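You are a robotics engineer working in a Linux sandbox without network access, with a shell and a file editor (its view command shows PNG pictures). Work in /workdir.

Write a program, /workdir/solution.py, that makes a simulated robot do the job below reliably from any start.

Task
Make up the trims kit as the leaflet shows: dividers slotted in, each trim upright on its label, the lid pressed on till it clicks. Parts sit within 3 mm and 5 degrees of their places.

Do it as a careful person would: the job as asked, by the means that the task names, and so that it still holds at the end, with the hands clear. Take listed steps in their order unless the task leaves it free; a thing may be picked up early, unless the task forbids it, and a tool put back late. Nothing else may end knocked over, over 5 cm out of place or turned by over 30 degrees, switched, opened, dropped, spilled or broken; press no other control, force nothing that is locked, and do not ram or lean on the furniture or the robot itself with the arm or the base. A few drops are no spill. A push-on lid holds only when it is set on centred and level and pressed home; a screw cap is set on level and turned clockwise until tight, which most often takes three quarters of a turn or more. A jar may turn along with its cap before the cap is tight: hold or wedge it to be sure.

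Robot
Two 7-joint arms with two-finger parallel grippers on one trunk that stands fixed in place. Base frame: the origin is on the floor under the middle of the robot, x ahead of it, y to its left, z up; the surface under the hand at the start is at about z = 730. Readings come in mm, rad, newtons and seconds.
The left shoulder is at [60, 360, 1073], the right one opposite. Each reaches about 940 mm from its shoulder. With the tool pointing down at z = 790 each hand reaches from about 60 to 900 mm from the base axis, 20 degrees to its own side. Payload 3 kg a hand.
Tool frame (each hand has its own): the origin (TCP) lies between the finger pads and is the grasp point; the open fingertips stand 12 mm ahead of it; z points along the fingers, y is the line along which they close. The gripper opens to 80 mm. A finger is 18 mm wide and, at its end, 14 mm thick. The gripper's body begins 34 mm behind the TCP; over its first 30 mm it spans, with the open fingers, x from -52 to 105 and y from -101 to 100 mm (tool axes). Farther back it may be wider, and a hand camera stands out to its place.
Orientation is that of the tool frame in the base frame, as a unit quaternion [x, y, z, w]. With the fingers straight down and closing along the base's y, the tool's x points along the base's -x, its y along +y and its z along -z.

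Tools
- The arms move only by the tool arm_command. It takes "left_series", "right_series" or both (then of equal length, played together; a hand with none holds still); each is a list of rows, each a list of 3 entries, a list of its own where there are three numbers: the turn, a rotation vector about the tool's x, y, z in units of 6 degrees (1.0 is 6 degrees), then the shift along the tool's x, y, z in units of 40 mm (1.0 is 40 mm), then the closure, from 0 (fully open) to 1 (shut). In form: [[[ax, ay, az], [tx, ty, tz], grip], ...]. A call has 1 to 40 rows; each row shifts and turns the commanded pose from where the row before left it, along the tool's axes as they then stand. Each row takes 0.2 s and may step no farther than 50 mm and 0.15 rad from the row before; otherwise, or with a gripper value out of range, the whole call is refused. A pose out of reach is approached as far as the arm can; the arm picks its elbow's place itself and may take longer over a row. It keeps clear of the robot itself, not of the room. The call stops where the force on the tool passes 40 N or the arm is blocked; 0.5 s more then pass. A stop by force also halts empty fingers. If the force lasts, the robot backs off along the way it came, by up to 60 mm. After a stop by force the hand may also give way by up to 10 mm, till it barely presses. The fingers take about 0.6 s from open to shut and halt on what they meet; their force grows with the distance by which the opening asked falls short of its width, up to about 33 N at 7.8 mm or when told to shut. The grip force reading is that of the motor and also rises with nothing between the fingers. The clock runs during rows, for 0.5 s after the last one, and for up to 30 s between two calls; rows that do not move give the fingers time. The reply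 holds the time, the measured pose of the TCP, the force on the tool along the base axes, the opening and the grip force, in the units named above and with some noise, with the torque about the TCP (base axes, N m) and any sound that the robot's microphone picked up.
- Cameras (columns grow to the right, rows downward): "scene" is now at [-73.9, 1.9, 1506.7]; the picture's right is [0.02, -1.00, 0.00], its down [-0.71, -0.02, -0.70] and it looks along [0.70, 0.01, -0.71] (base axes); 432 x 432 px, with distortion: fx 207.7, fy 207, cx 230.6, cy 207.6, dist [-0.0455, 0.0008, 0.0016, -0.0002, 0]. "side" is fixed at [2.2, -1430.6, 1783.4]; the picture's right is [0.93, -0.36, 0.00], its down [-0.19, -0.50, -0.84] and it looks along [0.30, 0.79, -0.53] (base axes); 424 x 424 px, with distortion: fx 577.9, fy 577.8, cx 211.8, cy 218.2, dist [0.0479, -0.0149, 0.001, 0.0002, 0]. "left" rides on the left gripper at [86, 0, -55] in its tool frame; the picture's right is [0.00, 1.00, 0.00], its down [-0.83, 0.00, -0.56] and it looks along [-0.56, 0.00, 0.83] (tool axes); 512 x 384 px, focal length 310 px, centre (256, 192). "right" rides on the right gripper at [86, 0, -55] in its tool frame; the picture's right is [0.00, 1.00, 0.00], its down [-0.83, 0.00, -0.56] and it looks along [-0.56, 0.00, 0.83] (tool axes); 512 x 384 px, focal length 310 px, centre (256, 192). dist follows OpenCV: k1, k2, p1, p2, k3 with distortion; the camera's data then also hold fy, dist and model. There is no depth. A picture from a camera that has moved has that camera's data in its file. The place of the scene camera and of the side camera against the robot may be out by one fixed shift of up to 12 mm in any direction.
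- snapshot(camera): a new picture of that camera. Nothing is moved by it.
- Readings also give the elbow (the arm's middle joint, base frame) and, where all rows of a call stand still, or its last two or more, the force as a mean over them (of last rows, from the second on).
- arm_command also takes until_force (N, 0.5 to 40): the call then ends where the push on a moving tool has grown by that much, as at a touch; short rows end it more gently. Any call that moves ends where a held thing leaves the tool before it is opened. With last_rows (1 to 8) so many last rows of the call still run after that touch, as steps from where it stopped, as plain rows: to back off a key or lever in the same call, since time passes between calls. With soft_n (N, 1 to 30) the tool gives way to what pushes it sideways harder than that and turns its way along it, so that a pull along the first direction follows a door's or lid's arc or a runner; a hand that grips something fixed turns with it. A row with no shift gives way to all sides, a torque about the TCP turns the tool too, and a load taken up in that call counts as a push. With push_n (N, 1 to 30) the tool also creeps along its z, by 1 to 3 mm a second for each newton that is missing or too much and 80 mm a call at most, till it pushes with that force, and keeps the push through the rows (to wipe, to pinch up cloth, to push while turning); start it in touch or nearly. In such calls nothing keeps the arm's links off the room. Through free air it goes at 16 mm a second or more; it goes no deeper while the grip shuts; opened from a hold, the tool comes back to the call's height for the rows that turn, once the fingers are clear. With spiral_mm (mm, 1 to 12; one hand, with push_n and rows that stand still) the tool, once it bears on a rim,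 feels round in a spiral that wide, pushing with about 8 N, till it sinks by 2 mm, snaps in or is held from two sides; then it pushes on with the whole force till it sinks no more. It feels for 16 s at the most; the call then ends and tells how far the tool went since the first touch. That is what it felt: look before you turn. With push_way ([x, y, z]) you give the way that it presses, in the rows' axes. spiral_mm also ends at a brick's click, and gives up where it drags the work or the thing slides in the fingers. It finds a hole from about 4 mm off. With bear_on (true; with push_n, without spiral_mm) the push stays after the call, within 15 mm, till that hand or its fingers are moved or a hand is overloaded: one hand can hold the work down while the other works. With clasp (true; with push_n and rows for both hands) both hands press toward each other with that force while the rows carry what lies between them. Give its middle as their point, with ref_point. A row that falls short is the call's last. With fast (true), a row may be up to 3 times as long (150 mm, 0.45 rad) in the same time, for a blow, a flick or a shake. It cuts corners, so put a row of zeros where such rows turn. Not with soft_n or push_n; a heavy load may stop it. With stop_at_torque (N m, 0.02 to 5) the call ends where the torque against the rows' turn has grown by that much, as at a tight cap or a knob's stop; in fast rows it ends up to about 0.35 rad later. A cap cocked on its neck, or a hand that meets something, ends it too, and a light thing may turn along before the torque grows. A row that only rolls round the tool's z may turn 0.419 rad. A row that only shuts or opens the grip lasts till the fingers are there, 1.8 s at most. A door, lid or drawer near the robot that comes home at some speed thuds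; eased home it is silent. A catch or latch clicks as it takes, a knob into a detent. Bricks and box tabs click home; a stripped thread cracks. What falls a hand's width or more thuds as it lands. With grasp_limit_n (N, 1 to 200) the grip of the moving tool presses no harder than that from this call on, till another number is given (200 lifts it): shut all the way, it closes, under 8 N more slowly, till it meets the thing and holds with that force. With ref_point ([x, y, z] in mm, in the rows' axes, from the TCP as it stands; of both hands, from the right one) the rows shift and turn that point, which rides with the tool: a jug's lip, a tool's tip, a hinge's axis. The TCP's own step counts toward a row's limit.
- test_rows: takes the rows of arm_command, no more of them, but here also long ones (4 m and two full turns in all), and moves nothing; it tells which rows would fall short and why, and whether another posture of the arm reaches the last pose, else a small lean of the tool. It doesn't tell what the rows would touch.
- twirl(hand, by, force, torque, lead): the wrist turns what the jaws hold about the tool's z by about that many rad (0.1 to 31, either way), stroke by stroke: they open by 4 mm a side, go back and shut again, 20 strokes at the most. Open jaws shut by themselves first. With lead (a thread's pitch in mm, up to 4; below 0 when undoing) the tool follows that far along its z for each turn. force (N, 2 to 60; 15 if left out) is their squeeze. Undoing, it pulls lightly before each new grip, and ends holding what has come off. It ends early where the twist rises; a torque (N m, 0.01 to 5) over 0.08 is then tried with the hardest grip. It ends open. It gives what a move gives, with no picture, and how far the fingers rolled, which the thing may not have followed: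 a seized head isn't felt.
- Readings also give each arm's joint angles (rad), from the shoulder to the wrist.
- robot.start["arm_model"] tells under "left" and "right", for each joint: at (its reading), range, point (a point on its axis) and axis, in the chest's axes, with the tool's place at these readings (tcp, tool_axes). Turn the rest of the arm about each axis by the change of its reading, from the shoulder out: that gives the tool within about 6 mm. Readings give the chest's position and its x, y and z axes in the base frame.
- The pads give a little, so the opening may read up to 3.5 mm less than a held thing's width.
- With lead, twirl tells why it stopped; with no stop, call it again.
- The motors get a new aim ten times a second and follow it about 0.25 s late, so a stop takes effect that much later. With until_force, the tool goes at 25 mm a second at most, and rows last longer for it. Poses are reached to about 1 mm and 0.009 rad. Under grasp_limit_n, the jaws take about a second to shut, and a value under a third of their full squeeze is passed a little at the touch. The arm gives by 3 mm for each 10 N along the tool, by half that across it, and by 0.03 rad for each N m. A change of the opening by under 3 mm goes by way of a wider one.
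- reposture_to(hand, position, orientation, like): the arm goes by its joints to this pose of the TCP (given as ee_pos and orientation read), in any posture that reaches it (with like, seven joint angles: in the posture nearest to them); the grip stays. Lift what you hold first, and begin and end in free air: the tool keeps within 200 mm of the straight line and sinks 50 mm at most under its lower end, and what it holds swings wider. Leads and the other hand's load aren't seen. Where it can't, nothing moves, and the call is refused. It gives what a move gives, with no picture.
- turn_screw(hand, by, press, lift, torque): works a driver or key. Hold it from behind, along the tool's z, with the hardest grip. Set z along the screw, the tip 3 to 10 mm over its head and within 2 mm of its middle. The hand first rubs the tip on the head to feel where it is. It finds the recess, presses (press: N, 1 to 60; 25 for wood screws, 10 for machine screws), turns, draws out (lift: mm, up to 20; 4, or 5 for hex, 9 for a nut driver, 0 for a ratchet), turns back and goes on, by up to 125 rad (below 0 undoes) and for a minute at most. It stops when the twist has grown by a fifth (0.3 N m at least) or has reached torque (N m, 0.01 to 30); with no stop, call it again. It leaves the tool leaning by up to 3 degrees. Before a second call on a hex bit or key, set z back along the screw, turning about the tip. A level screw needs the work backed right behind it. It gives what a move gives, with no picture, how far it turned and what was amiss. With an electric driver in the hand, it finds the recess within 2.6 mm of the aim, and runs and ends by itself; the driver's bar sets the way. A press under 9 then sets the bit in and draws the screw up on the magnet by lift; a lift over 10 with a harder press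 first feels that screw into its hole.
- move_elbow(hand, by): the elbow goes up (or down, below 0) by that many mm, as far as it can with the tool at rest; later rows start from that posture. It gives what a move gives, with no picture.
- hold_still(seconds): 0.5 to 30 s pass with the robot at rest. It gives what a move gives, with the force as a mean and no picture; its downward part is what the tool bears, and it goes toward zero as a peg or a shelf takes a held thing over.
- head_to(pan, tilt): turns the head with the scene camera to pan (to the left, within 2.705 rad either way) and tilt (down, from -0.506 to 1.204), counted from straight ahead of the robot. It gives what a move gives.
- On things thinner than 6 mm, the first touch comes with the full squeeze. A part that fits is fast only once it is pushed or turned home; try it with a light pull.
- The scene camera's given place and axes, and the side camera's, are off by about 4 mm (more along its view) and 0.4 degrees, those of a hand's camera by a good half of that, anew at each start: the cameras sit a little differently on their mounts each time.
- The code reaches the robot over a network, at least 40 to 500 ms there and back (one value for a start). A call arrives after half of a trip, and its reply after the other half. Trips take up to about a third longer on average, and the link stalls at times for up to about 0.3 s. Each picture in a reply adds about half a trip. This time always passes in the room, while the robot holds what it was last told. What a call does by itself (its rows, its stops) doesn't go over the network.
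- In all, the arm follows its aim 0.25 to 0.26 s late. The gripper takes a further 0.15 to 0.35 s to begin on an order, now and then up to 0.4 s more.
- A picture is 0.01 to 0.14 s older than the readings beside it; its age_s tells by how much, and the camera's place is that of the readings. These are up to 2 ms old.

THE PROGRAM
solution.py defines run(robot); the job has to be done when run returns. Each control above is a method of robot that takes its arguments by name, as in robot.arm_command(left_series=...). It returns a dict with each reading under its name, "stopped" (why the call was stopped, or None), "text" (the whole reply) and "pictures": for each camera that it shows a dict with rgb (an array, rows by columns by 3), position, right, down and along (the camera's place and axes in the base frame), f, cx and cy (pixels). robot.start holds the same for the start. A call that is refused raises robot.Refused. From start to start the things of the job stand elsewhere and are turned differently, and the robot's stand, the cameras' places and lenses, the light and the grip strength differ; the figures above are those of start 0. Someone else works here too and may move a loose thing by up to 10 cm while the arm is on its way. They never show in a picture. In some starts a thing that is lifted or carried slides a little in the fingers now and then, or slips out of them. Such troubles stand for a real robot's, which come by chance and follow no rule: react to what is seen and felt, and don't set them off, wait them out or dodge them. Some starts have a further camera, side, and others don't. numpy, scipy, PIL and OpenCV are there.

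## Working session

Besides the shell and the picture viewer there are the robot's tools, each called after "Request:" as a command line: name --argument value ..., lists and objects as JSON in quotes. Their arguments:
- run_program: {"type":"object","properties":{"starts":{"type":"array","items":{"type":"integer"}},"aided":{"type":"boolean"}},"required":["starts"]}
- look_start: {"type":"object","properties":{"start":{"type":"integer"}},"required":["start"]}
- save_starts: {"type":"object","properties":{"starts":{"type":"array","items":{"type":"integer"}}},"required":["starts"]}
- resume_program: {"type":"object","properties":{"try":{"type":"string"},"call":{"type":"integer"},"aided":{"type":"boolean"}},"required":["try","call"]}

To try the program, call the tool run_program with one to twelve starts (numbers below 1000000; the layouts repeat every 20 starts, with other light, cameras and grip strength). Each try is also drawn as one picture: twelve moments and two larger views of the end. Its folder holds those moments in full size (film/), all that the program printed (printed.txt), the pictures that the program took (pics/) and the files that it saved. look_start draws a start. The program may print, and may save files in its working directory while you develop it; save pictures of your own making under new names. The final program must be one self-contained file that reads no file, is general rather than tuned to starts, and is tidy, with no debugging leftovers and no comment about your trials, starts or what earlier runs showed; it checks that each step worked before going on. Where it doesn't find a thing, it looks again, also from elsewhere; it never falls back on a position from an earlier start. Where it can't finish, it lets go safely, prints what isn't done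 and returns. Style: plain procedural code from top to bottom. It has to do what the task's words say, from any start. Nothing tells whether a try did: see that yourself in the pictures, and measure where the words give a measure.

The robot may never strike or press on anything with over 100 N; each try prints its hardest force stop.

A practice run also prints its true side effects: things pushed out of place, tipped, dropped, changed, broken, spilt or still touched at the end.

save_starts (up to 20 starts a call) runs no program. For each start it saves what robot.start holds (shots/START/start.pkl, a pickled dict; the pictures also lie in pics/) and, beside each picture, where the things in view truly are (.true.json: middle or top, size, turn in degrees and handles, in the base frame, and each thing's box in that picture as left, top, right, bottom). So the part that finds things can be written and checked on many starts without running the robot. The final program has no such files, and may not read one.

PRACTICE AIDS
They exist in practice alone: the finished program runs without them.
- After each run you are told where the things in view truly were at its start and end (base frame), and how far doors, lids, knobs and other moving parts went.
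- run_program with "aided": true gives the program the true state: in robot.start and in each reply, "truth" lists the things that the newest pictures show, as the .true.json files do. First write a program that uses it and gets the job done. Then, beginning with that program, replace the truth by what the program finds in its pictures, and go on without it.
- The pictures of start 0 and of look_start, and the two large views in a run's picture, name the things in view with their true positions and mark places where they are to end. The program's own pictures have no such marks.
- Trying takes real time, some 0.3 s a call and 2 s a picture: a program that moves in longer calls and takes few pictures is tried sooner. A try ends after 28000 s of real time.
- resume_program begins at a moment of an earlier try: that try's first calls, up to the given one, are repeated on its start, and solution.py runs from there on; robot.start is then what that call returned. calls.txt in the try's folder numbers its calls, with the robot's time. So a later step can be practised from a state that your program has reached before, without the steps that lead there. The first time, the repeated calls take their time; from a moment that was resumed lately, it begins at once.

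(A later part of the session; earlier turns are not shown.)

View /workdir/v/m1.png

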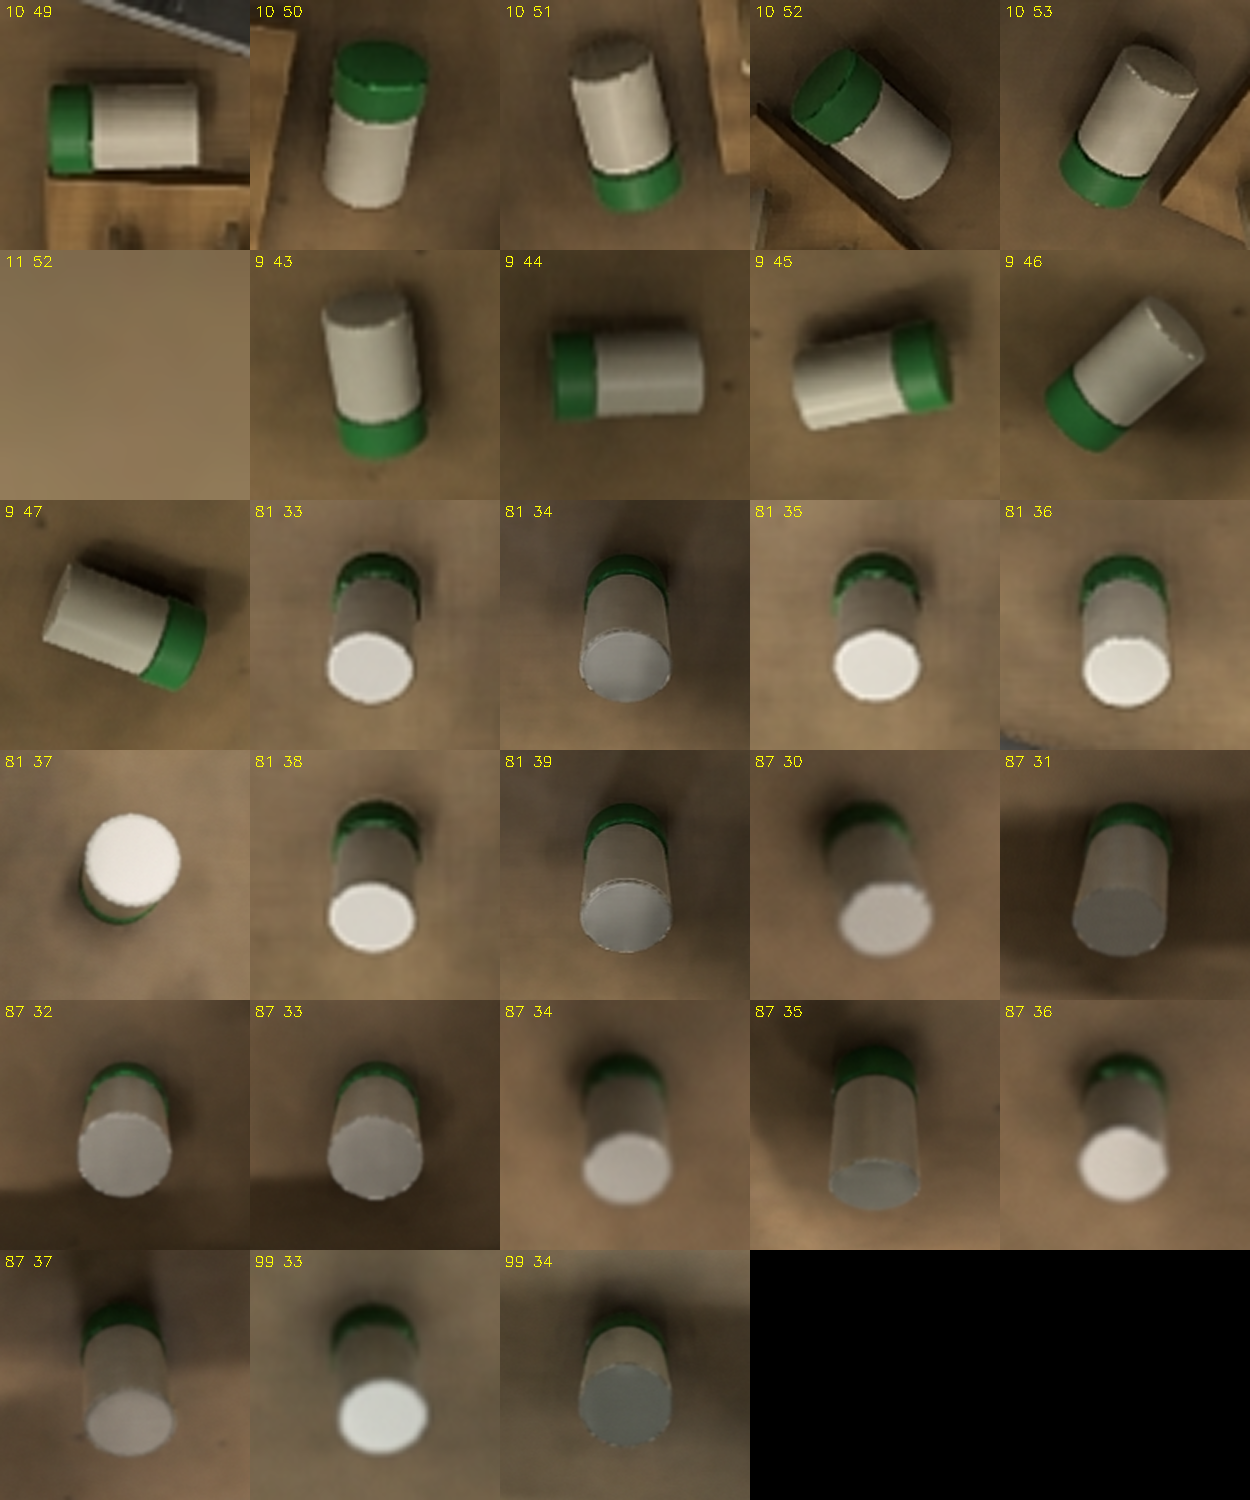

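```bash
cd /workdir; ls; wc -l src/*; cat build.sh; cat src/3_models.py
```

```text
__pycache__
backup
build.sh
dev
mont.py
pics
runs
shots
solution.py
src
start0
tools_list.py
v
   167 src/1_motion.py
   170 src/2_vision.py
   382 src/3_models.py
   349 src/4_room.py
   207 src/5_handling.py
   542 src/6_job.py
    96 src/z_dev.py
  1913 total
#!/bin/sh
cd /workdir
if [ "$1" = final ]; then cat src/[1-9]_*.py > solution.py
elif [ -n "$1" ]; then cat src/[1-9]_*.py src/z_dev.py dev/harness.py "$1" > solution.py
else cat src/[1-9]_*.py src/z_dev.py > solution.py; fi
python3 -m py_compile solution.py && wc -l solution.py


# ---------------------------------------------------------------- the things of the job

BOARD = TABLE + 8
CASE_FLOOR, DIVIDER_TOP, RIM = TABLE + 6, TABLE + 46, TABLE + 52
CELL_X, CELL_Y = (-91.7, -30.5, 30.5, 91.7), 33.8
SLOTS = (-61.0, 0.0, 61.0)
# The places in the dividers' rack, from the middle of its board; the long one comes first.
RACK = ((-125, 0), (-92, 60), (-62, -60), (-32, 60))
# In the leaflet's order: the trim, its make, its colour, and the column and row of its label.
KIT = [("needle tube", "tube", "green", 3, 1), ("blue spool", "spool", "blue", 2, 1),
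       ("red spool", "spool", "red", 1, 1), ("white spool", "spool", "white", 0, 1),
       ("press stud tin", "tin", "grey", 3, -1), ("orange button pot", "pot", "orange", 2, -1),
       ("size label roll", "roll", "yellow", 1, -1), ("elastic roll", "roll", "black", 0, -1)]
SPARES = [("pink spool", "spool", "pink"), ("purple button pot", "pot", "purple")]
# Radius, height, height of the cap, radii of the foot, the body and the top face, and circles drawn on that face.
MAKES = {"spool": (14, 38, 2.1, 14, 13.3, 14.1, (3.2,)), "tube": (12, 39, 9.4, 10.3, 11.2, 11.8, ()),
         "pot": (17, 36, 6.2, 14.7, 16.2, 17, (11,)), "roll": (17, 30, 0, 17, 17, 17, (5.8, 8)),
         "tin": (17, 28, 8.5, 16.1, 16.7, 15.9, ())}


def new_thing(name, half, shape, rests, **more):
    """`rests` lists how it can lie: the tilt about its y axis in degrees and the height of its middle."""
    facts = dict(p=None, R=None, supports=(TABLE, BOARD), yaw_range=180.0, seeds=6000, two_ended=False,
                 lost=False, home=False, views=[])
    return SimpleNamespace(name=name, half=np.array(half, float), shape=shape, rests=rests, **{**facts, **more})


def trim_thing(name, make, colour, cell):
    radius, height, cap, foot, body, face, circles = MAKES[make]
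    top = height / 2
    two_ended = make in ("spool", "roll")
    side_tone = {"tube": "white", "pot": "grey"}.get(make, colour)
    edges, spots = [], []
    for d in spokes(2, -160, 160):
        edges += edge(body * d - (top - 2) * Z, body * d + (top - cap - 1) * Z, (X, X), 3)
    for end in (1, -1):
        full = end > 0 or two_ended
        edges += ring(face if full else foot, end * top, end * Z, 28)
        edges += [mark for circle in circles if full for mark in ring(circle, end * top, end * Z, 10, False)]
        tone = "white" if make == "spool" else colour if full else "grey"
        spots += [((max(circles, default=0) + face) / 2 * d + end * top * Z, end * Z, tone)
                  for d in spokes(10 if full and make != "spool" else 2)]
        if make == "spool":
            marks = 4 if colour == "white" else 16
            edges += [(radius * d + end * (top - cap) * Z, np.cross(Z, d), end * Z, end * Z) for d in spokes(marks, -65, 65)]
            edges += [(12.8 * d + end * (top - cap) * Z, np.cross(Z, d), -end * Z, -end * Z) for d in spokes(marks, -60, 60)]
    if make == "tin":
        edges += ring(radius, top - 1, Z, 28)
    if not two_ended:
        edges += [(radius * d + (top - cap) * Z, np.cross(Z, d), d, d) for d in spokes(10, -80, 80)]
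        spots += [(radius * d + (top - cap / 2) * Z, d, colour) for d in spokes(6, -60, 60)]
    spots += [(body * d + z * Z, d, side_tone) for d in spokes(3, -50, 50)
              for z in np.linspace(7 - top, top - cap - 7, 4 if two_ended else 2)]
    rests = [(0, top), (90, radius)]
    shape, in_cell = (model(*([mark for mark in marks if mark[0][2] > lowest] for marks in (edges, spots)), True, make == "tin")
                      for lowest in (-np.inf, top - 12))
    return new_thing(name, (radius, radius, top), shape, rests, seeds=2500, two_ended=two_ended,
                     colour=colour, cell=cell, in_cell=in_cell, width=2 * radius, opaque=[cylinder(radius + 2, top + 2)])


def case_shape(slots):
    """The case as it looks with dividers in these slots."""
    edges = outline(-125, 125, -69, 69, 26) + outline(-122.1, 122.1, -66.1, 66.1, 26)
    edges += outline(-125, 125, -69, 69, -26, -Z, 12)
    spots = [(mark[0], Z, "case") for mark in outline(-123.5, 123.5, -67.5, 67.5, 26, pitch=25)]
    for _, _, colour, column, row in KIT:
        x, y = (column - 1.5) * 61.05, row * 33.85
        edges += outline(x - 24.9, x + 24.9, y - 25.65, y + 25.65, -19.6, pitch=16 if slots else 8)
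        spots += [((x + a, y + b, -19.6), Z, colour) for a in (-15, 15) for b in (-17, 0)]
    for x, yaw in slots:
        along, across = (118 * X, Y) if yaw == 0 else (62 * Y, X)
        ends = [np.array([x, 0, 20]) + side * along for side in (1, -1)]
        edges += [mark for side in (1.6, -1.6) for mark in edge(ends[0] + side * across, ends[1] + side * across, pitch=9)]
        spots += [(mark[0], Z, "cream") for mark in edge(*ends, pitch=20)]
    return model(edges, spots)


def divider_sides(half_length, notches, notched_edge):
    """A divider as it looks from any side, for when it has been dropped."""
    edges, spots = [], []
    for face in (Y, -Y):
        for side in (1, -1):
            corner = 1.5 * face + side * np.array([half_length, 0, 20])
            edges += edge(corner - side * 4 * X, corner - side * (2 * half_length - 4) * X, (face, side * Z), half_length / 9)
            edges += edge(corner - side * 4 * Z, corner - side * 36 * Z, (face, side * X), 3.5)
            edges += [mark for x in notches for mark in
                      edge(*(1.5 * face + (x + 1.8 * side, 0, z * notched_edge) for z in (2, 16)), (face, face), 3)]
        spots += [(1.5 * face + (x, 0, z), face, "cream") for x in np.linspace(6 - half_length, half_length - 6, 10) for z in (-14, 0, 14)]
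    return model(edges, spots)


def divider_thing(name, half_length, notches, slot):
    """`notches` are those in its top edge; a divider with none has one from below."""
    sides = divider_sides(half_length, notches or (0,), 1 if notches else -1)
    edges = [mark for y in (1.45, -1.45) for mark in edge((4 - half_length, y, 20), (half_length - 4, y, 20))]
    for side in (1, -1):
        edges += edge((4 - half_length, side * 1.5, -19.6), (half_length - 4, side * 1.5, -19.6), (side * Y, side * Y), 12)
        for x, z, face, pitch in ((half_length - 3.2, 20, Z, 0.3), (half_length, 17, side * X, 0.5), (half_length, -17, side * X, 0.5)):
            edges += edge((side * x, -1.1, z), (side * x, 1.1, z), (face, face), pitch)
        edges += [mark for y in (1, -1) for mark in
                  edge((side * half_length, y * 1.5, -14), (side * half_length, y * 1.5, 16), (y * Y, y * Y), 4)]
        edges += [mark for x in notches for mark in edge((x + side * 4.1, -1.1, 20), (x + side * 4.1, 1.1, 20), pitch=0.4)]
        # Marks set crosswise count against a fit whose top edges run on past its end.
        edges += [(np.array([side * (half_length + x), y, 20]), Y, Z, Z) for x in range(5, 35, 5) for y in (1.45, -1.45)]
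    spots = [(mark[0], Z, "cream") for mark in edge((3 - half_length, 0, 20), (half_length - 3, 0, 20), pitch=8)]
    return new_thing(name, (half_length, 1.5, 20), model(edges, spots), [(0, 20)], supports=(BOARD,), seeds=12000,
                     slot=slot, sides=sides, width=3, opaque=[block(-half_length - 2, min(half_length, 60), -3, 3, -21, 21)])


def lid_thing():
    edges = outline(-127.5, 127.5, -71.5, 71.5, -7.2, pitch=8) + outline(-127.5, 127.5, -71.5, 71.5, -14, -Z, 8)
    edges += [(p, way, -out, -out) for p, way, _, out in outline(-125.5, 125.5, -69.5, 69.5, -14, pitch=8)]
    edges += outline(-29.4, 29.4, -7.55, 7.55, 13, pitch=2.5) + outline(-30, 30, -8, 8, -1, -Z, 3)
    edges += [mark for x in (1, -1) for y in (1, -1) for mark in edge((x * 29.5, y * 7.6, 0), (x * 29.5, y * 7.6, 12), (x * X, y * Y), 4)]
    spots = [((x, y, 14), Z, "case") for x in np.linspace(-26, 26, 7) for y in (-4, 4)]
    return new_thing("lid", (127.5, 71.5, 14), model(edges, spots), [(0, 14)], supports=(TABLE, BOARD, RIM), width=16,
                     opaque=[block(-32, 32, -9, 9, -3, 15)])


def board_thing():
    spots = [((x, y, 4), Z, "board") for x in (-130, -45, 45, 130) for y in (-120, -40, 40, 120)]
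    shape = model(outline(-145, 145, -135, 135, 4, pitch=8), spots)
    return new_thing("board", (145, 135, 4), shape, [(0, 4)], supports=(TABLE,), yaw_range=6.0, seeds=10000)


def leaflet_thing():
    corners = [(-40, -210, 150), (-40, -210, -150), (-40, 210, -150), (-40, 210, 150)]
    edges = [mark for a, b in zip(corners, corners[1:]) for mark in edge(a, b, (-X, -X), 8)]
    spots = [((-40, y, z), -X, "white") for y in np.linspace(-200, 200, 12) for z in (-142, -120, -60, 0)]
    return new_thing("leaflet", (40, 210, 150), model(edges, spots), [(28, 114)], supports=(TABLE,), yaw_range=6.0)


def distance_to(thing, points):
    """How far the points lie outside the thing, in mm; below zero inside it."""
    local = np.abs((points - thing.p) @ thing.R)
    if thing.shape.turned:
        beyond = np.stack([np.hypot(local[..., 0], local[..., 1]), local[..., 2]], axis=-1) - thing.half[1:]
    else:
        beyond = local - thing.half
    return np.linalg.norm(beyond.clip(0), axis=-1) + beyond.max(axis=-1).clip(None, 0)


def hull_of(trim):
    return trim.p + trim.opaque[0] @ trim.R.T


def showing(views, thing, p):
    """The views whose frame the thing at p reaches into."""
    return [view for view in views if (np.abs(pixels(view, p) - view.centre)
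            < view.centre + view.focal * thing.half.max() / np.linalg.norm(p - view.eye)).all()]


def tilt_of(R):
    return np.degrees(np.arccos(np.clip(R[2, 2], -1, 1)))


def nearest_eye(views, p):
    return min((view.eye for view in views), key=lambda eye: np.linalg.norm(p - eye))


def rest_on(views, thing, fit, tilt, height):
    """The fit again, with the thing held to that tilt and its middle to that height."""
    heading = fit.R[:, 2] if tilt else fit.R[:, 0]
    R = rotation(Z * np.arctan2(heading[1], heading[0])) @ rotation(Y * np.radians(tilt))
    ray = fit.p - nearest_eye(views, fit.p)
    turn = 0 if thing.shape.turned and tilt != 90 else 40 / thing.half.max()
    return polish(views, thing.shape, (fit.p + ray * (height - fit.p[2]) / ray[2], R), (1, 1, 0, 0, 0, turn),
                  blurs=(1, 1, 1, 0, 0, 0, 0, 0), crowd=80)


def propped(views, lid, fit, count=4000):
    """For each of some heights, the likeliest pose of the lid with its handle on the same sight line and a side or end propped up."""
    supports = CHANCE.choice(lid.supports, count)
    slopes = CHANCE.choice([(34, 0), (0, 22), (4, 0)], count) * CHANCE.uniform(-1, 1, (count, 1)) * (supports < RIM)[:, None]
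    angles = np.c_[slopes, np.full(count, np.degrees(np.arctan2(fit.R[1, 0], fit.R[0, 0])))]
    turns = Rotation.from_euler("xyz", CHANCE.normal(angles, (1, 1, 2)), degrees=True).as_matrix()
    eye = nearest_eye(views, fit.p)
    ray = fit.p + 10 * fit.R[:, 2] - eye
    heights = supports + np.abs(turns[:, 2]) @ lid.half + 10 * turns[:, 2, 2]
    places = eye + np.outer((heights - eye[2]) / ray[2], ray) - 10 * turns[..., 2] + CHANCE.normal(0, 2.5, (count, 3))
    worth = merit(*match(views, lid.shape.sketch, places, turns, 3)[:2])
    bands = np.digitize(places[:, 2], TABLE + np.array([28, 40, 58]))
    return [(places[i], turns[i]) for i in (np.argmax(worth + 9 * (bands == band)) for band in range(4))]


def toppled(views, trim, fit, count=4000):
    """The likeliest poses of the trim near the same sight line: standing, and lying with its top to each of four sides."""
    ways = CHANCE.integers(5, size=count)
    tilts, heights = np.array(trim.rests)[ways.clip(0, 1)].T
    turns = Rotation.from_euler("yz", np.c_[tilts, 90 * (ways + CHANCE.random(count))], degrees=True).as_matrix()
    ray = fit.p - nearest_eye(views, fit.p)
    rises = CHANCE.choice(trim.supports, count) + heights - fit.p[2]
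    places = fit.p + np.outer(rises / ray[2], ray) + CHANCE.normal(0, (4, 4, 0), (count, 3))
    worth = merit(*match(views, trim.shape.sketch, places, turns, 2)[:2])
    return [(places[i], turns[i]) for i in (np.argmax(worth + 9 * (ways == way)) for way in range(5))]


def slide_about(views, thing, pose, spread):
    """A fit on the level, and a second one if the thing looks likelier farther along its length, where its edges repeat."""
    fit = polish(views, thing.shape, pose, spread, crowd=120)
    places = fit.p + np.outer(np.arange(-25, 26), fit.R[:, 0])
    best = places[merit(*match(views, thing.shape, places, np.tile(fit.R, (len(places), 1, 1)), 1)[:2]).argmax()]
    if np.linalg.norm(best - fit.p) < 3:
        return [fit]
    return [fit, polish(views, thing.shape, (best, fit.R), np.array(spread) / 3, blurs=(1, 1, 1, 0, 0, 0, 0, 0), crowd=80)]


def refit(views, thing, pose, loose=3.0):
    """Fits of the thing near the given pose; those in which it has only slid, or rests flat, count for more."""
    turn = min(8.0, 35 * loose / thing.half.max())
    slid = [] if thing.shape.turned else slide_about(views, thing, pose, (loose, loose, 0, 0, 0, turn))
    if len(thing.supports) == 1:
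        return slid
    tip = turn if thing.shape.turned else 1.5
    spread, blurs = (loose, loose, loose, tip, tip, 0 if thing.shape.turned else turn), (2,) * 4 + (1,) * 5 + (0,) * 9
    fits = [polish(views, thing.shape, pose, spread, pose[1], blurs)]
    if not thing.shape.turned or fits[0].edges < 0.7:
        seeds = (toppled if thing.shape.turned else propped)(views, thing, fits[0])
        fits += [polish(views, thing.shape, seed, spread, seed[1], blurs) for seed in seeds]
    for fit in fits:
        if fit.R[2, 2] < (0 if thing.two_ended else -0.7):
            fit.R = fit.R @ rotation(np.pi * X)
        askew = min(abs(tilt_of(fit.R) - tilt) for tilt, _ in thing.rests)
        fit.quality *= 0.75 if thing.shape.turned and askew < 11 else 0.88
    best = max(fits, key=lambda fit: fit.merit)
    return slid + fits + [rest_on(views, thing, best, tilt, support + height) for tilt, height in thing.rests for support in thing.supports
                          if abs(tilt_of(best.R) - tilt) < 35 and abs(support + height - best.p[2]) < 14]


def in_work_area(p):
    return (np.abs(p[..., :2] - (660, 0)) < (380, 720)).all(axis=-1)


def sighted(view, columns, rows):
    """Where the sight lines through these pixels come down among the things on the table."""
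    rays = np.c_[(np.c_[columns, rows] - view.centre) / view.focal, np.ones(len(rows))] @ view.axes
    return view.eye + rays * (TABLE + 22 - view.eye[2]) / np.minimum(rays[:, 2:], -1e-3)


def guesses(view, thing, others):
    """Poses that put some spot of the thing onto a pixel of its tone."""
    shape, tones = thing.shape, view.tones[1::2, 1::2].reshape(-1, 4)
    rows, columns = np.mgrid[1:view.tones.shape[0]:2, 1:view.tones.shape[1]:2].reshape(2, -1)
    spots = CHANCE.integers(len(shape.tones), size=len(tones))
    lit = tones[:, :3] - shape.turned * CHANCE.random((len(tones), 1), np.float32) * SIDE_SHADE
    fitting = likeness(lit, shape.tones[spots]) * tones[:, 3] > np.maximum(0.35, likeness(tones, TONES["wood"]))
    ground = sighted(view, columns[fitting], rows[fitting])
    rays, wanted = ground - view.eye, in_work_area(ground)
    for other in others:
        wanted[wanted] = distance_to(other, ground[wanted]) > (14 if other.half[2] > 22 else 2)
    if wanted.sum() < 4:
        return np.zeros((0, 3)), np.zeros((0, 3, 3))
    pick = CHANCE.choice(np.flatnonzero(wanted), min(thing.seeds, thing.seeds * wanted.sum() // 150))
    rests = thing.rests + ([thing.rests[0], (22, thing.rests[0][1])] if shape.turned else [])
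    tilts, heights = np.array(rests, float)[CHANCE.integers(len(rests), size=len(pick))].T
    yaws = CHANCE.uniform(-thing.yaw_range, thing.yaw_range, len(pick))
    turns = Rotation.from_euler("yz", np.c_[tilts, yaws], degrees=True).as_matrix()
    arms = turns @ shape.points[shape.count + spots[fitting][pick], :, None]
    levels = CHANCE.choice(thing.supports, len(pick)) + heights + arms[:, 2, 0]
    return view.eye + rays[pick] * ((levels - view.eye[2]) / rays[pick, 2])[:, None] - arms[..., 0], turns


def apart(thing, pose, other_pose):
    """Whether two poses of a thing are too far from each other to be the same find."""
    return (np.abs((other_pose[0] - pose[0]) @ pose[1]) > 0.7 * thing.half + 6).any()


def wood_share(views, p, radius):
    """How much of a circle round p looks like bare wood, in the view that shows most of it so."""
    circle = np.r_[p[:2], TABLE + 4] + radius * spokes(24)
    shares = [0.0]
    for view in views:
        u, v = pixels(view, circle).astype(np.float32).T[:, None]
        seen = cv2.remap(view.tones, u.copy(), v.copy(), cv2.INTER_LINEAR)[0]
        shares.append(((likeness(seen, TONES["wood"]) > 0.3) * seen[:, 3]).sum() / max(seen[:, 3].sum(), 12))
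    return max(shares)


def outline_share(views, trim, fit):
    """Along how much of the trim's outline, where that is in sight, the views show an edge."""
    rims, backed, in_sight = fit.p + cylinder(*(trim.half[1:] - 0.4)) @ fit.R.T, 0.0, 1.0
    for view in views:
        corners = cv2.convexHull(pixels(view, rims).astype(np.float32))[:, 0].T
        ways = np.roll(corners, -1, axis=1) - corners
        u, v = corners[..., None] + ways[..., None] * np.linspace(0.1, 0.9, 5, dtype=np.float32)
        seen = cv2.remap(view.edges[1], u.copy(), v.copy(), cv2.INTER_LINEAR)
        lengths = seen[..., 2] / 4096 * np.hypot(*ways)[:, None]
        backed += lengths[agreement(seen, *ways[..., None]) > 0.15].sum()
        in_sight += lengths.sum()
    return backed / in_sight


def plausible(views, thing, p, others):
    """Whether the thing can be at p: at a height where it may rest, and not within another thing."""
    heights = [height for _, height in thing.rests]
    return (in_work_area(p) and TABLE + min(heights) - 5 < p[2] < max(thing.supports) + max(heights) + 14
            and all(distance_to(other, p) > 6 for other in others)
            and (not thing.shape.turned or wood_share(views, p, 45) > 0.25))


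def search(views, thing, others, leads=10):
    """Where the thing may be in these views, away from the other things."""
    if thing.shape.turned:
        views = [hide(view, [hull_of(other) for other in others if other.shape.turned and (other.p - view.eye) @ view.axes[2] > 30])
                 for view in views]
    found = []
    for view in views:
        places, turns = guesses(view, thing, others)
        for shape, keep in ((thing.shape.sketch.sketch, 300), (thing.shape, 100)) if len(places) else ():
            edges, tones, share = match([view], shape, places, turns, 2 + (thing.half[1] > 60))
            worth = (edges + 0.1) * tones * np.minimum(1, share / 0.25)
            best = np.argsort(-worth)[:keep]
            worth, places, turns = worth[best], places[best], turns[best]
        found += zip(worth, places, turns) if len(places) else []
    starts = []
    for _, p, R in sorted(found, key=lambda lead: -lead[0]):
        if (len(starts) < leads and sum(not apart(thing, start, (p, R)) for start in starts) < 4
                and plausible(views, thing, p, others)):
            starts.append((p, R))
    turn = min(15.0, 200 / thing.half.max())
    spread = (4, 4, 3, turn, turn, 0) if thing.shape.turned else (6, 6, 0, 0, 0, turn)
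    rough = [polish(showing(views, thing, p), thing.shape, (p, R), spread, R if thing.shape.turned else np.eye(3),
                    blurs=(3, 3, 2, 2, 2, 1, 1, 1), crowd=64) for p, R in starts]
    chosen = []
    for lead in sorted(rough, key=lambda one: -one.quality):
        if len(chosen) < max(2, leads // 5) and all(apart(thing, pose, (lead.p, lead.R)) for pose in chosen):
            chosen.append((lead.p, lead.R))
    fits = [fit for pose in chosen for fit in refit(showing(views, thing, pose[0]) or views, thing, pose, 2.0)]
    return [fit for fit in fits if plausible(views, thing, fit.p, others)]


def tumbles(view, divider, reach, count=30000):
    """Poses of a dropped divider, within reach of its last place, that lay a long side along some edge in the view."""
    field = view.edges[2] / 4096
    creamy = cv2.dilate(likeness(view.tones[..., :3] - 0.3 * SIDE_SHADE, TONES["cream"]), np.ones((5, 5))) > 0.2
    rows, columns = np.nonzero(creamy & (np.hypot(field[..., 0], field[..., 1]) > 0.4))
    normal = np.arctan2(field[rows, columns, 1], field[rows, columns, 0]) / 2
    here, onward = (sighted(view, columns - step * np.sin(normal), rows + step * np.cos(normal)) for step in (0, 3))
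    wanted = np.flatnonzero(in_work_area(here) & (np.linalg.norm(here - divider.p, axis=1) < reach + divider.half[0]))
    pick = CHANCE.choice(wanted, count if len(wanted) else 0)

    def any_of(*spans):
        return CHANCE.choice(spans, (len(pick), 1)) * CHANCE.uniform(-1, 1, (len(pick), 1))

    rays, ways = here[pick] - view.eye, onward[pick] - here[pick]
    ways = ways / np.linalg.norm(ways, axis=1)[:, None] + any_of(0.05, 0.6, 0.6) * rays / rays[:, 2:]
    slopes, yaws = np.arctan2(ways[:, 2], np.hypot(ways[:, 0], ways[:, 1])), np.arctan2(ways[:, 1], ways[:, 0])
    turns = Rotation.from_euler("xyz", np.c_[any_of(0.3, 2.2, 2.2, 2.2), -slopes, yaws]).as_matrix()
    arms = any_of(divider.half[0]) * turns[..., 0] + 20 * turns[..., 2]
    levels = CHANCE.choice([TABLE, BOARD, BOARD, DIVIDER_TOP - 4], len(pick)) + np.abs(turns[:, 2]) @ divider.half + arms[:, 2]
    places = view.eye + rays * ((levels - view.eye[2]) / rays[:, 2])[:, None] - arms
    near = np.linalg.norm(places - divider.p, axis=1) < reach
    return places[near], turns[near]


def search_dropped(views, divider, others, reach, brood=8):
    """The best fit of a divider that may lie anyhow: many guesses improve side by side, and the worse ones fall away."""
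    bare = [hide(view, [one.p + block(*np.outer(one.half + 3, (-1, 1)).ravel()) @ one.R.T for one in others]) for view in views]

    def worth(shape, places, turns):
        edges, tones, share = match(bare, shape, places, turns, 2)
        return edges * np.sqrt(tones) * np.minimum(1, share / 0.9)

    crowd = [guess for guess in (tumbles(view, divider, reach) for view in bare) if len(guess[0])]
    if not crowd:
        return None
    best = np.argsort(-np.concatenate([worth(divider.sides.sketch.sketch, *guess) for guess in crowd]))[:2000]
    places, turns = (np.concatenate(column)[best] for column in zip(*crowd))
    for stage in range(16):
        spread = np.r_[12, 5, 5, 0.25, 6 / divider.half[0], 6 / divider.half[0]] * 0.93 ** stage
        steps = CHANCE.normal(0, spread, (len(places), brood, 6)) * CHANCE.integers(2, size=(len(places), brood, 6))
        steps[:, 0] = 0
        places = (places[:, None] + steps[..., :3] @ turns.transpose(0, 2, 1)).reshape(-1, 3)
        turns = turns.repeat(brood, axis=0) @ rotation(steps[..., 3:].reshape(-1, 3))
        worths = worth(divider.sides if stage > 7 else divider.sides.sketch.sketch, places, turns).reshape(-1, brood)
        best = (brood * np.arange(len(worths)) + worths.argmax(axis=1))[np.argsort(-worths.max(axis=1))[:int(0.82 * len(worths)) + 1]]
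        places, turns = places[best], turns[best]
    leads = [i for i in range(len(places)) if (np.linalg.norm(places[:i] - places[i], axis=1) > 12).all()][:4]
    return max((polish(views, divider.sides, (places[i], turns[i] @ turned(X, flip)), (3, 2, 2, 6, 2, 2), turns[i])
                for i in leads for flip in (0, 180)), key=lambda fit: fit.edges * np.sqrt(fit.tones))
```

```bash
cd /workdir; cat src/4_room.py
```

```text
# ---------------------------------------------------------------- keeping clear of things

def block(x0, x1, y0, y1, z0, z1, pitch=1000.0):
    """Points on the surface of a box; just its corners unless a pitch is given."""
    spans = ((x0, x1), (y0, y1), (z0, z1))
    grid = np.stack(np.meshgrid(*(np.linspace(a, b, 2 + int(abs(b - a) / pitch)) for a, b in spans)), axis=-1).reshape(-1, 3)
    return grid[(grid[:, :, None] == np.array(spans)).any(axis=(1, 2))]


def finger_blocks(gap, margin=0.0, pitch=1000.0):
    parts = ((9, 14.3, -5, TIP), (10, 21, -16, -5), (12, 26, -34, -16))
    return [block(-half - margin, half + margin, side * (gap / 2 - margin / 2), side * (gap / 2 + thick + margin),
                  back, front + margin, pitch) for half, thick, back, front in parts for side in (1, -1)]


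BODY = np.concatenate([block(-22, 22, -101, 101, -50, -34, 14), block(-32, 32, -103, 103, -100, -50, 22),
                       block(-52, -28, -17, 17, -80, -44, 13), block(70, 107, -22, 22, -85, -46, 13),
                       block(30, 70, -20, 20, -85, -56, 20), block(-48, 48, -48, 48, -250, -100, 45),
                       [mark[0] for mark in outline(-22, 22, -101, 101, -34, pitch=4)]])


def hand_points(gap, load=None):
    """Points on the hand and on what it holds, in the tool frame."""
    parts = [BODY, *finger_blocks(gap, pitch=8.0)]
    if load:
        (a, b, c) = load.thing.half
        parts.append(load.p + block(-a, a, -b, b, -c, c, max(a, b) / 5 + 6) @ load.R.T)
    return np.concatenate(parts)


def standing_about(job, *but):
    """The things outside the case whose place is known, other than these and the one in the hand."""
    left_out = (*but, job.load and job.load.thing)
    return [thing for thing in job.things
            if thing.p is not None and not thing.lost and not thing.home and all(thing is not one for one in left_out)]


def in_parts(job):
    """The things about, with the hollow case, the lid and the racks' posts as their parts."""
    boxes = [(job.case, (0, 0, -23), (125, 69, 3)), (job.lid, (0, 0, -8), (127.5, 71.5, 6)), (job.lid, (0, 0, 0), (30, 8, 14))]
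    boxes += [(job.case, *wall) for side in (1, -1) for wall in (((0, 67 * side, 0), (125, 2.5, 26)), ((123 * side, 0, 0), (2.5, 69, 26)))]
    boxes += [(job.case, (one.slot[0], 0, 0), (2.5, 65, 20) if one.slot[1] else (121, 2.5, 20)) for one in job.dividers if one.home]
    boxes += [(board, (x, y + side * span, 10), (8.5, 6, 6))
              for board in job.boards for (x, y), span in zip(RACK, (90, 40, 40, 40)) for side in (1, -1)]
    return standing_about(job, job.case, job.lid) + [
        SimpleNamespace(name="part", p=thing.p + thing.R @ middle, R=thing.R, half=np.array(half), shape=thing.shape)
        for thing, middle, half in boxes if thing.p is not None]


def clearance(things, points, places, turns):
    """For each tool pose, how far the points stay from the table and the things."""
    world = (places[:, None] + points @ turns.transpose(0, 2, 1)).astype(np.float32)
    room = world[..., 2].min(axis=1) - TABLE
    for thing in things:
        near = np.flatnonzero(distance_to(thing, places) < 260)
        low = world[near, :, 2].min(axis=0, initial=np.inf) < thing.p[2] + np.abs(thing.R[2]) @ thing.half + 45
        if low.any():
            room[near] = np.minimum(room[near], distance_to(thing, world[near][:, low]).min(axis=1))
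    return room


def free_shift(points, others, margin, wanted):
    """The shortest wanted shift along the table that takes the points no closer to the others than the margin, or than they are."""
    gaps = sorted(((distance_to(other, points).min(), other) for other in others), key=lambda gap: gap[0])
    for offset in sorted((np.array([x, y, 0.0]) for x in range(-200, 101, 10) for y in range(-200, 201, 10)), key=np.linalg.norm):
        swept = points + np.linspace(1, 0, 15, endpoint=False)[:, None, None] * offset
        if all(distance_to(other, swept).min() > min(margin, gap - 0.5) for gap, other in gaps if gap < 300) and wanted(offset):
            return offset
    return None


def take_turn(job, hand):
    """One hand works at a time; the other one gets out of its way."""
    if job.busy not in (None, hand):
        park(job, job.busy)
    job.busy = hand


def travel(job, hand, p, R):
    """Go up, across above everything and down to the pose."""
    take_turn(job, hand)
    start = tool(job, hand)
    load = job.load if job.load and job.load.hand == hand else None
    points = hand_points(gap_of(job, hand), load)
    for height in range(835, 1000, 25):
        over_start, over_goal = (np.r_[place[:2], max(height, place[2])] for place in (start[0], p))
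        across = line(hand, (over_start, start[1]), (over_goal, R), 32.0 if load else 44.0)
        places, turns = (np.array(column) for column in zip(*across))
        lowest = (places[:, 2:] + turns[:, 2] @ points.T).min()
        if lowest > RIM + 12 and clearance(standing_about(job), points, places, turns).min() > 12:
            break
    up = line(hand, start, (over_start, start[1]), 25.0) if over_start[2] > start[0][2] else []
    down = line(hand, (over_goal, R), (p, R), 25.0) if over_goal[2] > p[2] else []
    play(job, {hand: up + across + down})


def elbow_swing(job, hand):
    return abs(job.reply[hand + "_joint angles"][2])


def park(job, hand):
    """Take the hand aside and, if its elbow has wandered round, give the arm its easy posture again."""
    travel(job, hand, PARKED[hand], DOWN)
    if elbow_swing(job, hand) > 0.7 and np.linalg.norm(tool(job, hand)[0] - PARKED[hand]) < 50:
        with suppress(job.robot.Refused):
            job.reply = job.robot.reposture_to(hand=hand, position=PARKED[hand].tolist(), orientation=[0, 1, 0, 0], like=PARKED_JOINTS)
    job.busy = None


# ---------------------------------------------------------------- looking

def aim_view(job, view):
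    """Give the view its camera's place, from the tool's pose and the camera's mount as far as it is known."""
    (p, R), mount = view.tool, job.mount[view.hand]
    view.eye = p + R @ (CAMERA_PLACE + mount[:3])
    view.axes = CAMERA_AXES @ (R @ rotation(np.radians(mount[3:]))).T
    return view


def photograph(job, hand):
    picture = job.robot.snapshot(camera=hand)["pictures"][hand]
    rgb = np.asarray(picture["rgb"])
    return aim_view(job, SimpleNamespace(hand=hand, rgb=rgb, focal=picture["f"], centre=(np.array(rgb.shape[1::-1]) - 1) / 2,
                                         tool=tool(job, hand), gap=gap_of(job, hand)))


def prepare(job, view, target=None):
    """Make the picture ready for matching, without the fingers, their load and trims that may hide the target."""
    blockers = finger_blocks(view.gap, 2.5)
    if job.load and job.load.hand == view.hand and target is not job.load.thing:
        blockers += [job.load.p + corners @ job.load.R.T for corners in job.load.thing.opaque]
    blockers = [view.tool[0] + corners @ view.tool[1].T for corners in blockers]
    if target and not (job.load and target is job.load.thing):
        blockers += [hull_of(other) for other in standing_about(job, target) if other.shape.turned
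                     and 30 < (other.p - view.eye) @ view.axes[2] < (target.p - view.eye) @ view.axes[2]]
    return hide(develop(view, job.wood[view.hand]), blockers)


def look(job, hand, target=None):
    return prepare(job, photograph(job, hand), target)


def survey(job):
    """Pictures of the whole table from both hands."""
    if job.busy:
        park(job, job.busy)
    views = []
    for x, pitch, right_y, left_y in ((420, 15, -480, 160), (420, 15, -160, 480), (560, 10, 0, 570),
                                      (560, 10, -320, 280), (710, 0, -480, 160), (710, 0, -160, 480)):
        goals = {hand: (np.array([x, y, 985.0]), turned(Y, pitch) @ DOWN) for hand, y in zip(HANDS, (left_y, right_y))}
        play(job, {hand: line(hand, tool(job, hand), goal, 44.0) for hand, goal in goals.items()})
        views += [photograph(job, hand) for hand in HANDS]
    play(job, {hand: line(hand, tool(job, hand), (PARKED[hand], DOWN), 44.0) for hand in HANDS})
    for hand in HANDS:
        middles = [tones_of(view.rgb)[60:260, 60:450, 1:].reshape(-1, 2) for view in views if view.hand == hand]
        job.wood.setdefault(hand, np.median(np.concatenate(middles), axis=0))
    job.survey = [prepare(job, view) for view in views]
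    return job.survey


def look_at(job, hand, target, distance, wrist=0.0, slant=15.0):
    """A picture of the target from about that far, with the wrist turned and the sight line slanted by about so many degrees."""
    leans = np.radians([(a, b) for a in range(-36, 37, 9) for b in range(-36, 37, 9) if np.hypot(a, b) < 42])
    options = [(attitude(easy_yaw(hand, target) + np.radians(wrist * share), lean), distance + more,
                (1 - share) * 90 + np.degrees(np.linalg.norm(lean)) * 0.6 + more / 4)
               for lean in leans for share in (1, 0.6, 0) for more in (0, 50, 110)]
    turns, distances, cost = (np.array(column) for column in zip(*options))
    sight = turns @ CAMERA_AXES[2]
    places = target - sight * distances[:, None] - turns @ CAMERA_PLACE
    cost += np.abs(np.degrees(np.arccos(-sight[:, 2])) - slant)
    usable = np.flatnonzero(within_reach(hand, places, turns, 10) & (places[:, 2] > RIM + 55) & (places[:, 2] < 1030))
    points = hand_points(gap_of(job, hand), job.load if job.load and job.load.hand == hand else None)
    for i in usable[np.argsort(cost[usable])][:40]:
        if clearance(standing_about(job), points, places[i:i + 1], turns[i:i + 1])[0] > 30 and arm_can(job, hand, [(places[i], turns[i])]):
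            travel(job, hand, places[i], turns[i])
            return [look(job, hand)]
    return []


def convincing(job, views, thing, fit, doubt=0.0):
    """Whether the fit is good, and no trim of the same make has tones that suit it better by more than `doubt`."""
    rivals = [match(views, other.shape, fit.p[None], fit.R[None], 0)[1][0] - doubt for other in job.things
              if other is not thing and other.shape.turned and np.array_equal(other.half, thing.half)]
    return (fit.edges > 0.36 and fit.tones > max([0.22] + rivals) and fit.share > 0.12
            and (not thing.shape.turned or outline_share(views, thing, fit) > 0.75))


def off_board(job, p):
    """How far p lies beyond the nearest board's edge, below zero over the board, and the way out across that edge."""
    steps = []
    for board in (board for board in job.boards if board.p is not None):
        local = ((p - board.p) @ board.R)[:2]
        beyond = np.abs(local) - board.half[:2]
        steps.append((beyond.max(), board.R[:, beyond.argmax()] * np.sign(local[beyond.argmax()])))
    return min(steps, key=lambda step: step[0], default=(np.inf, X))


def borne_out(job, thing, fit):
    """False if the fit has the lid cut into the case, or a trim tilted or at the wrong height where it has only one level to rest on."""
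    if thing is job.lid:
        return distance_to(job.case, fit.p + block(-125, 125, -69, 69, -3, -3, 20) @ fit.R.T).min() > -4
    if not thing.shape.turned or any(board.p is None for board in job.boards):
        return True
    beyond = off_board(job, fit.p)[0]
    level = BOARD if beyond < 0 else TABLE
    return abs(beyond) < 25 or any(abs(tilt_of(fit.R) - tilt) < 4 and abs(fit.p[2] - level - height) < 2 for tilt, height in thing.rests)


def likely_top(job, trim, p):
    """Which way the top of a lying trim with like ends points: as before, else away from a board it toppled off, else to the robot."""
    if trim.R is not None and tilt_of(trim.R) > 60:
        return trim.R[:, 2]
    beyond, outward = off_board(job, p)
    return outward if 0 < beyond < 60 else -p


def recognise(job, thing, views):
    """Bring the thing's pose up to date from these views, wherever it is in them; False if it isn't there."""
    def best():
        return max(fits, key=lambda fit: fit.quality * (1 if borne_out(job, thing, fit) else 0.7))

    near = showing(views, thing, thing.p) if thing.p is not None and not thing.lost else []
    fits = [fit for fit in refit(near, thing, (thing.p, thing.R)) if convincing(job, near, thing, fit, 0.1)] if near else []
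    if not fits or np.linalg.norm(best().p - thing.p) > (6 if thing.shape.turned else 2.5):
        may_lie_on = job.case if thing is job.lid and thing.lost else None
        others = [other for other in standing_about(job, thing, may_lie_on) if (other.name == "board") == (thing.name == "board")]
        fits += [fit for fit in search(views, thing, others) if convincing(job, showing(views, thing, fit.p), thing, fit)]
    if not fits:
        return False
    # One view leaves the lid's height and tilt unsure, so earlier ones count too while it has not moved.
    if thing is job.lid and near and np.linalg.norm(best().p - thing.p) < 6 and abs(best().R[:, 0] @ thing.R[:, 1]) < 0.035:
        views = showing(thing.views + views, thing, thing.p)
        fits = refit(views, thing, (thing.p, thing.R))
    p, R = best().p, best().R
    if thing.two_ended and tilt_of(R) > 60 and R[:2, 2] @ likely_top(job, thing, p)[:2] < 0:
        R = R @ turned(X, 180)
    thing.p, thing.R, thing.lost, thing.views = p, R, False, views
    return True


def find_again(job, hand, thing):
    """Look for a thing that isn't where it was: from above its last place, then all over the table."""
    thing.lost = True
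    for wrist in (0, 100, -100) if thing.p is not None else ():
        if recognise(job, thing, look_at(job, hand, thing.p, 310, wrist, 33)):
            return
    if not recognise(job, thing, survey(job)):
        raise Mishap(f"the {thing.name} is nowhere to be seen")


def in_case(job, x, y, z):
    return np.r_[(job.case.p + job.case.R @ (x, y, 0))[:2], z]


def seat_of(job, divider):
    return in_case(job, divider.slot[0], 0, CASE_FLOOR + 20), job.case.R @ turned(Z, divider.slot[1])


def dropped_in(job, views, divider, others):
    """The fit of a dropped divider that lies in the open or, half hidden, has fallen some way into its slot; else None."""
    for reach in (120, 200):
        fit = search_dropped(views, divider, others, reach)
        if fit and fit.edges > 0.62 and fit.tones > 0.3 and fit.share > 0.7:
            return fit
    p, R = seat_of(job, divider)
    fits = [polish(views, divider.shape, (p, R), (1, 1, 1, 0, 0, 1)), polish(views, divider.sides, (p + 20 * Z, R), (3, 2, 2, 3, 2, 2), R)]
    return max((fit for fit in fits if fit.quality > 0.14), key=lambda fit: fit.quality, default=None)


def find_dropped(job, divider):
    """Find a dropped divider in views from three sides: round its last place, the case and the likeliest find on the whole table."""
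    others = [one for one in job.dividers if one.p is not None and not one.lost]
    for place in [divider.p] * (divider.p is not None) + [job.case.p, None]:
        divider.p = job.case.p if place is None else place
        if place is None:
            divider.p = getattr(search_dropped(survey(job), divider, others, 900), "p", divider.p)
        views = [view for wrist in (0, 100, -100) for view in look_at(job, nearest_hand(divider), divider.p, 300, wrist, 30)]
        recognise(job, job.case, views)
        fit = dropped_in(job, views, divider, others)
        if fit:
            divider.p, divider.R = fit.p, fit.R
            return
    raise Mishap(f"the {divider.name} is nowhere to be seen")


def calibrate(job):
    """Work out how each camera sits on its hand, from how the case appears from several sides."""
    case, views = job.case, list(job.survey)
    for _ in range(3):
        for hand in HANDS:
            for wrist in (100, 0, -100):
                views += look_at(job, hand, case.p - 20 * Z, 220, wrist * SIDE[hand])
        sights = []
        for view in showing(views, case, case.p):
            fit = polish([view], case.shape, (case.p, case.R), (3.5, 3.5, 3, 0.4, 0.4, 0.8), blurs=(3, 3) + (2,) * 4 + (1,) * 4 + (0,) * 12)
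            if fit.share > 0.5 and fit.edges > 0.55:
                sights.append((view, view.axes @ (fit.p - view.eye), view.axes @ fit.R, fit.share * 220 / np.linalg.norm(fit.p - view.eye)))

        def misfit(unknowns):
            job.mount = dict(zip(HANDS, unknowns[:12].reshape(2, 6)))
            p, R = case.p + np.r_[unknowns[12:14], 0], turned(Z, unknowns[14]) @ case.R
            errors = [0.2 * unknowns[:12] / np.tile(np.repeat([2.5, 0.25], 3), 2)]
            for view, seen_p, seen_R, weight in sights:
                aim_view(job, view)
                errors += [weight * (view.eye + seen_p @ view.axes - p), weight * np.degrees(rotvec(view.axes.T @ seen_R @ R.T)) * (1, 1, 2)]
            return np.concatenate(errors)

        solved = least_squares(misfit, np.zeros(15)).x
        errors = misfit(solved)
        counts = [sum(view.hand == hand and not any(view is old for old in job.survey) for view, *_ in sights) for hand in HANDS]
        if np.abs(errors).max() < 1.0 and min(counts) >= 1 and sum(counts) >= 4:
            case.p, case.R = case.p + np.r_[solved[12:14], 0], turned(Z, solved[14]) @ case.R
            for view in job.survey:
                aim_view(job, view)
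            return
        job.mount = {hand: np.zeros(6) for hand in HANDS}
        find_again(job, job.busy, case)
        views = []
    raise Mishap("the cameras could not be checked against the case")


def find_in_rack(job, divider, place):
    """Whether the survey shows the divider at that place of a rack on one of the boards."""
    for board in job.boards:
        if board.p is not None:
            p, R = board.p + board.R @ (*place, 24), board.R @ turned(Z, 90)
            if match(showing(job.survey, divider, p), divider.shape, p[None], R[None], 1)[0][0] > 0.22:
                divider.p, divider.R = p, R
                return True
    return False


def take_stock(job):
    """Find the case, check the cameras on it, and then find everything else, the plainest things first."""
    survey(job)
    if not recognise(job, job.case, job.survey):
        find_again(job, "right", job.case)
    recognise(job, job.leaflet, job.survey)
    calibrate(job)
    for thing in (job.leaflet, job.lid, *job.boards):
        recognise(job, thing, job.survey)
    for divider, place in zip(job.dividers, RACK):
        if not find_in_rack(job, divider, place):
            recognise(job, divider, job.survey)
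    for thing in job.things:
        if thing.shape.turned:
            recognise(job, thing, job.survey)
```

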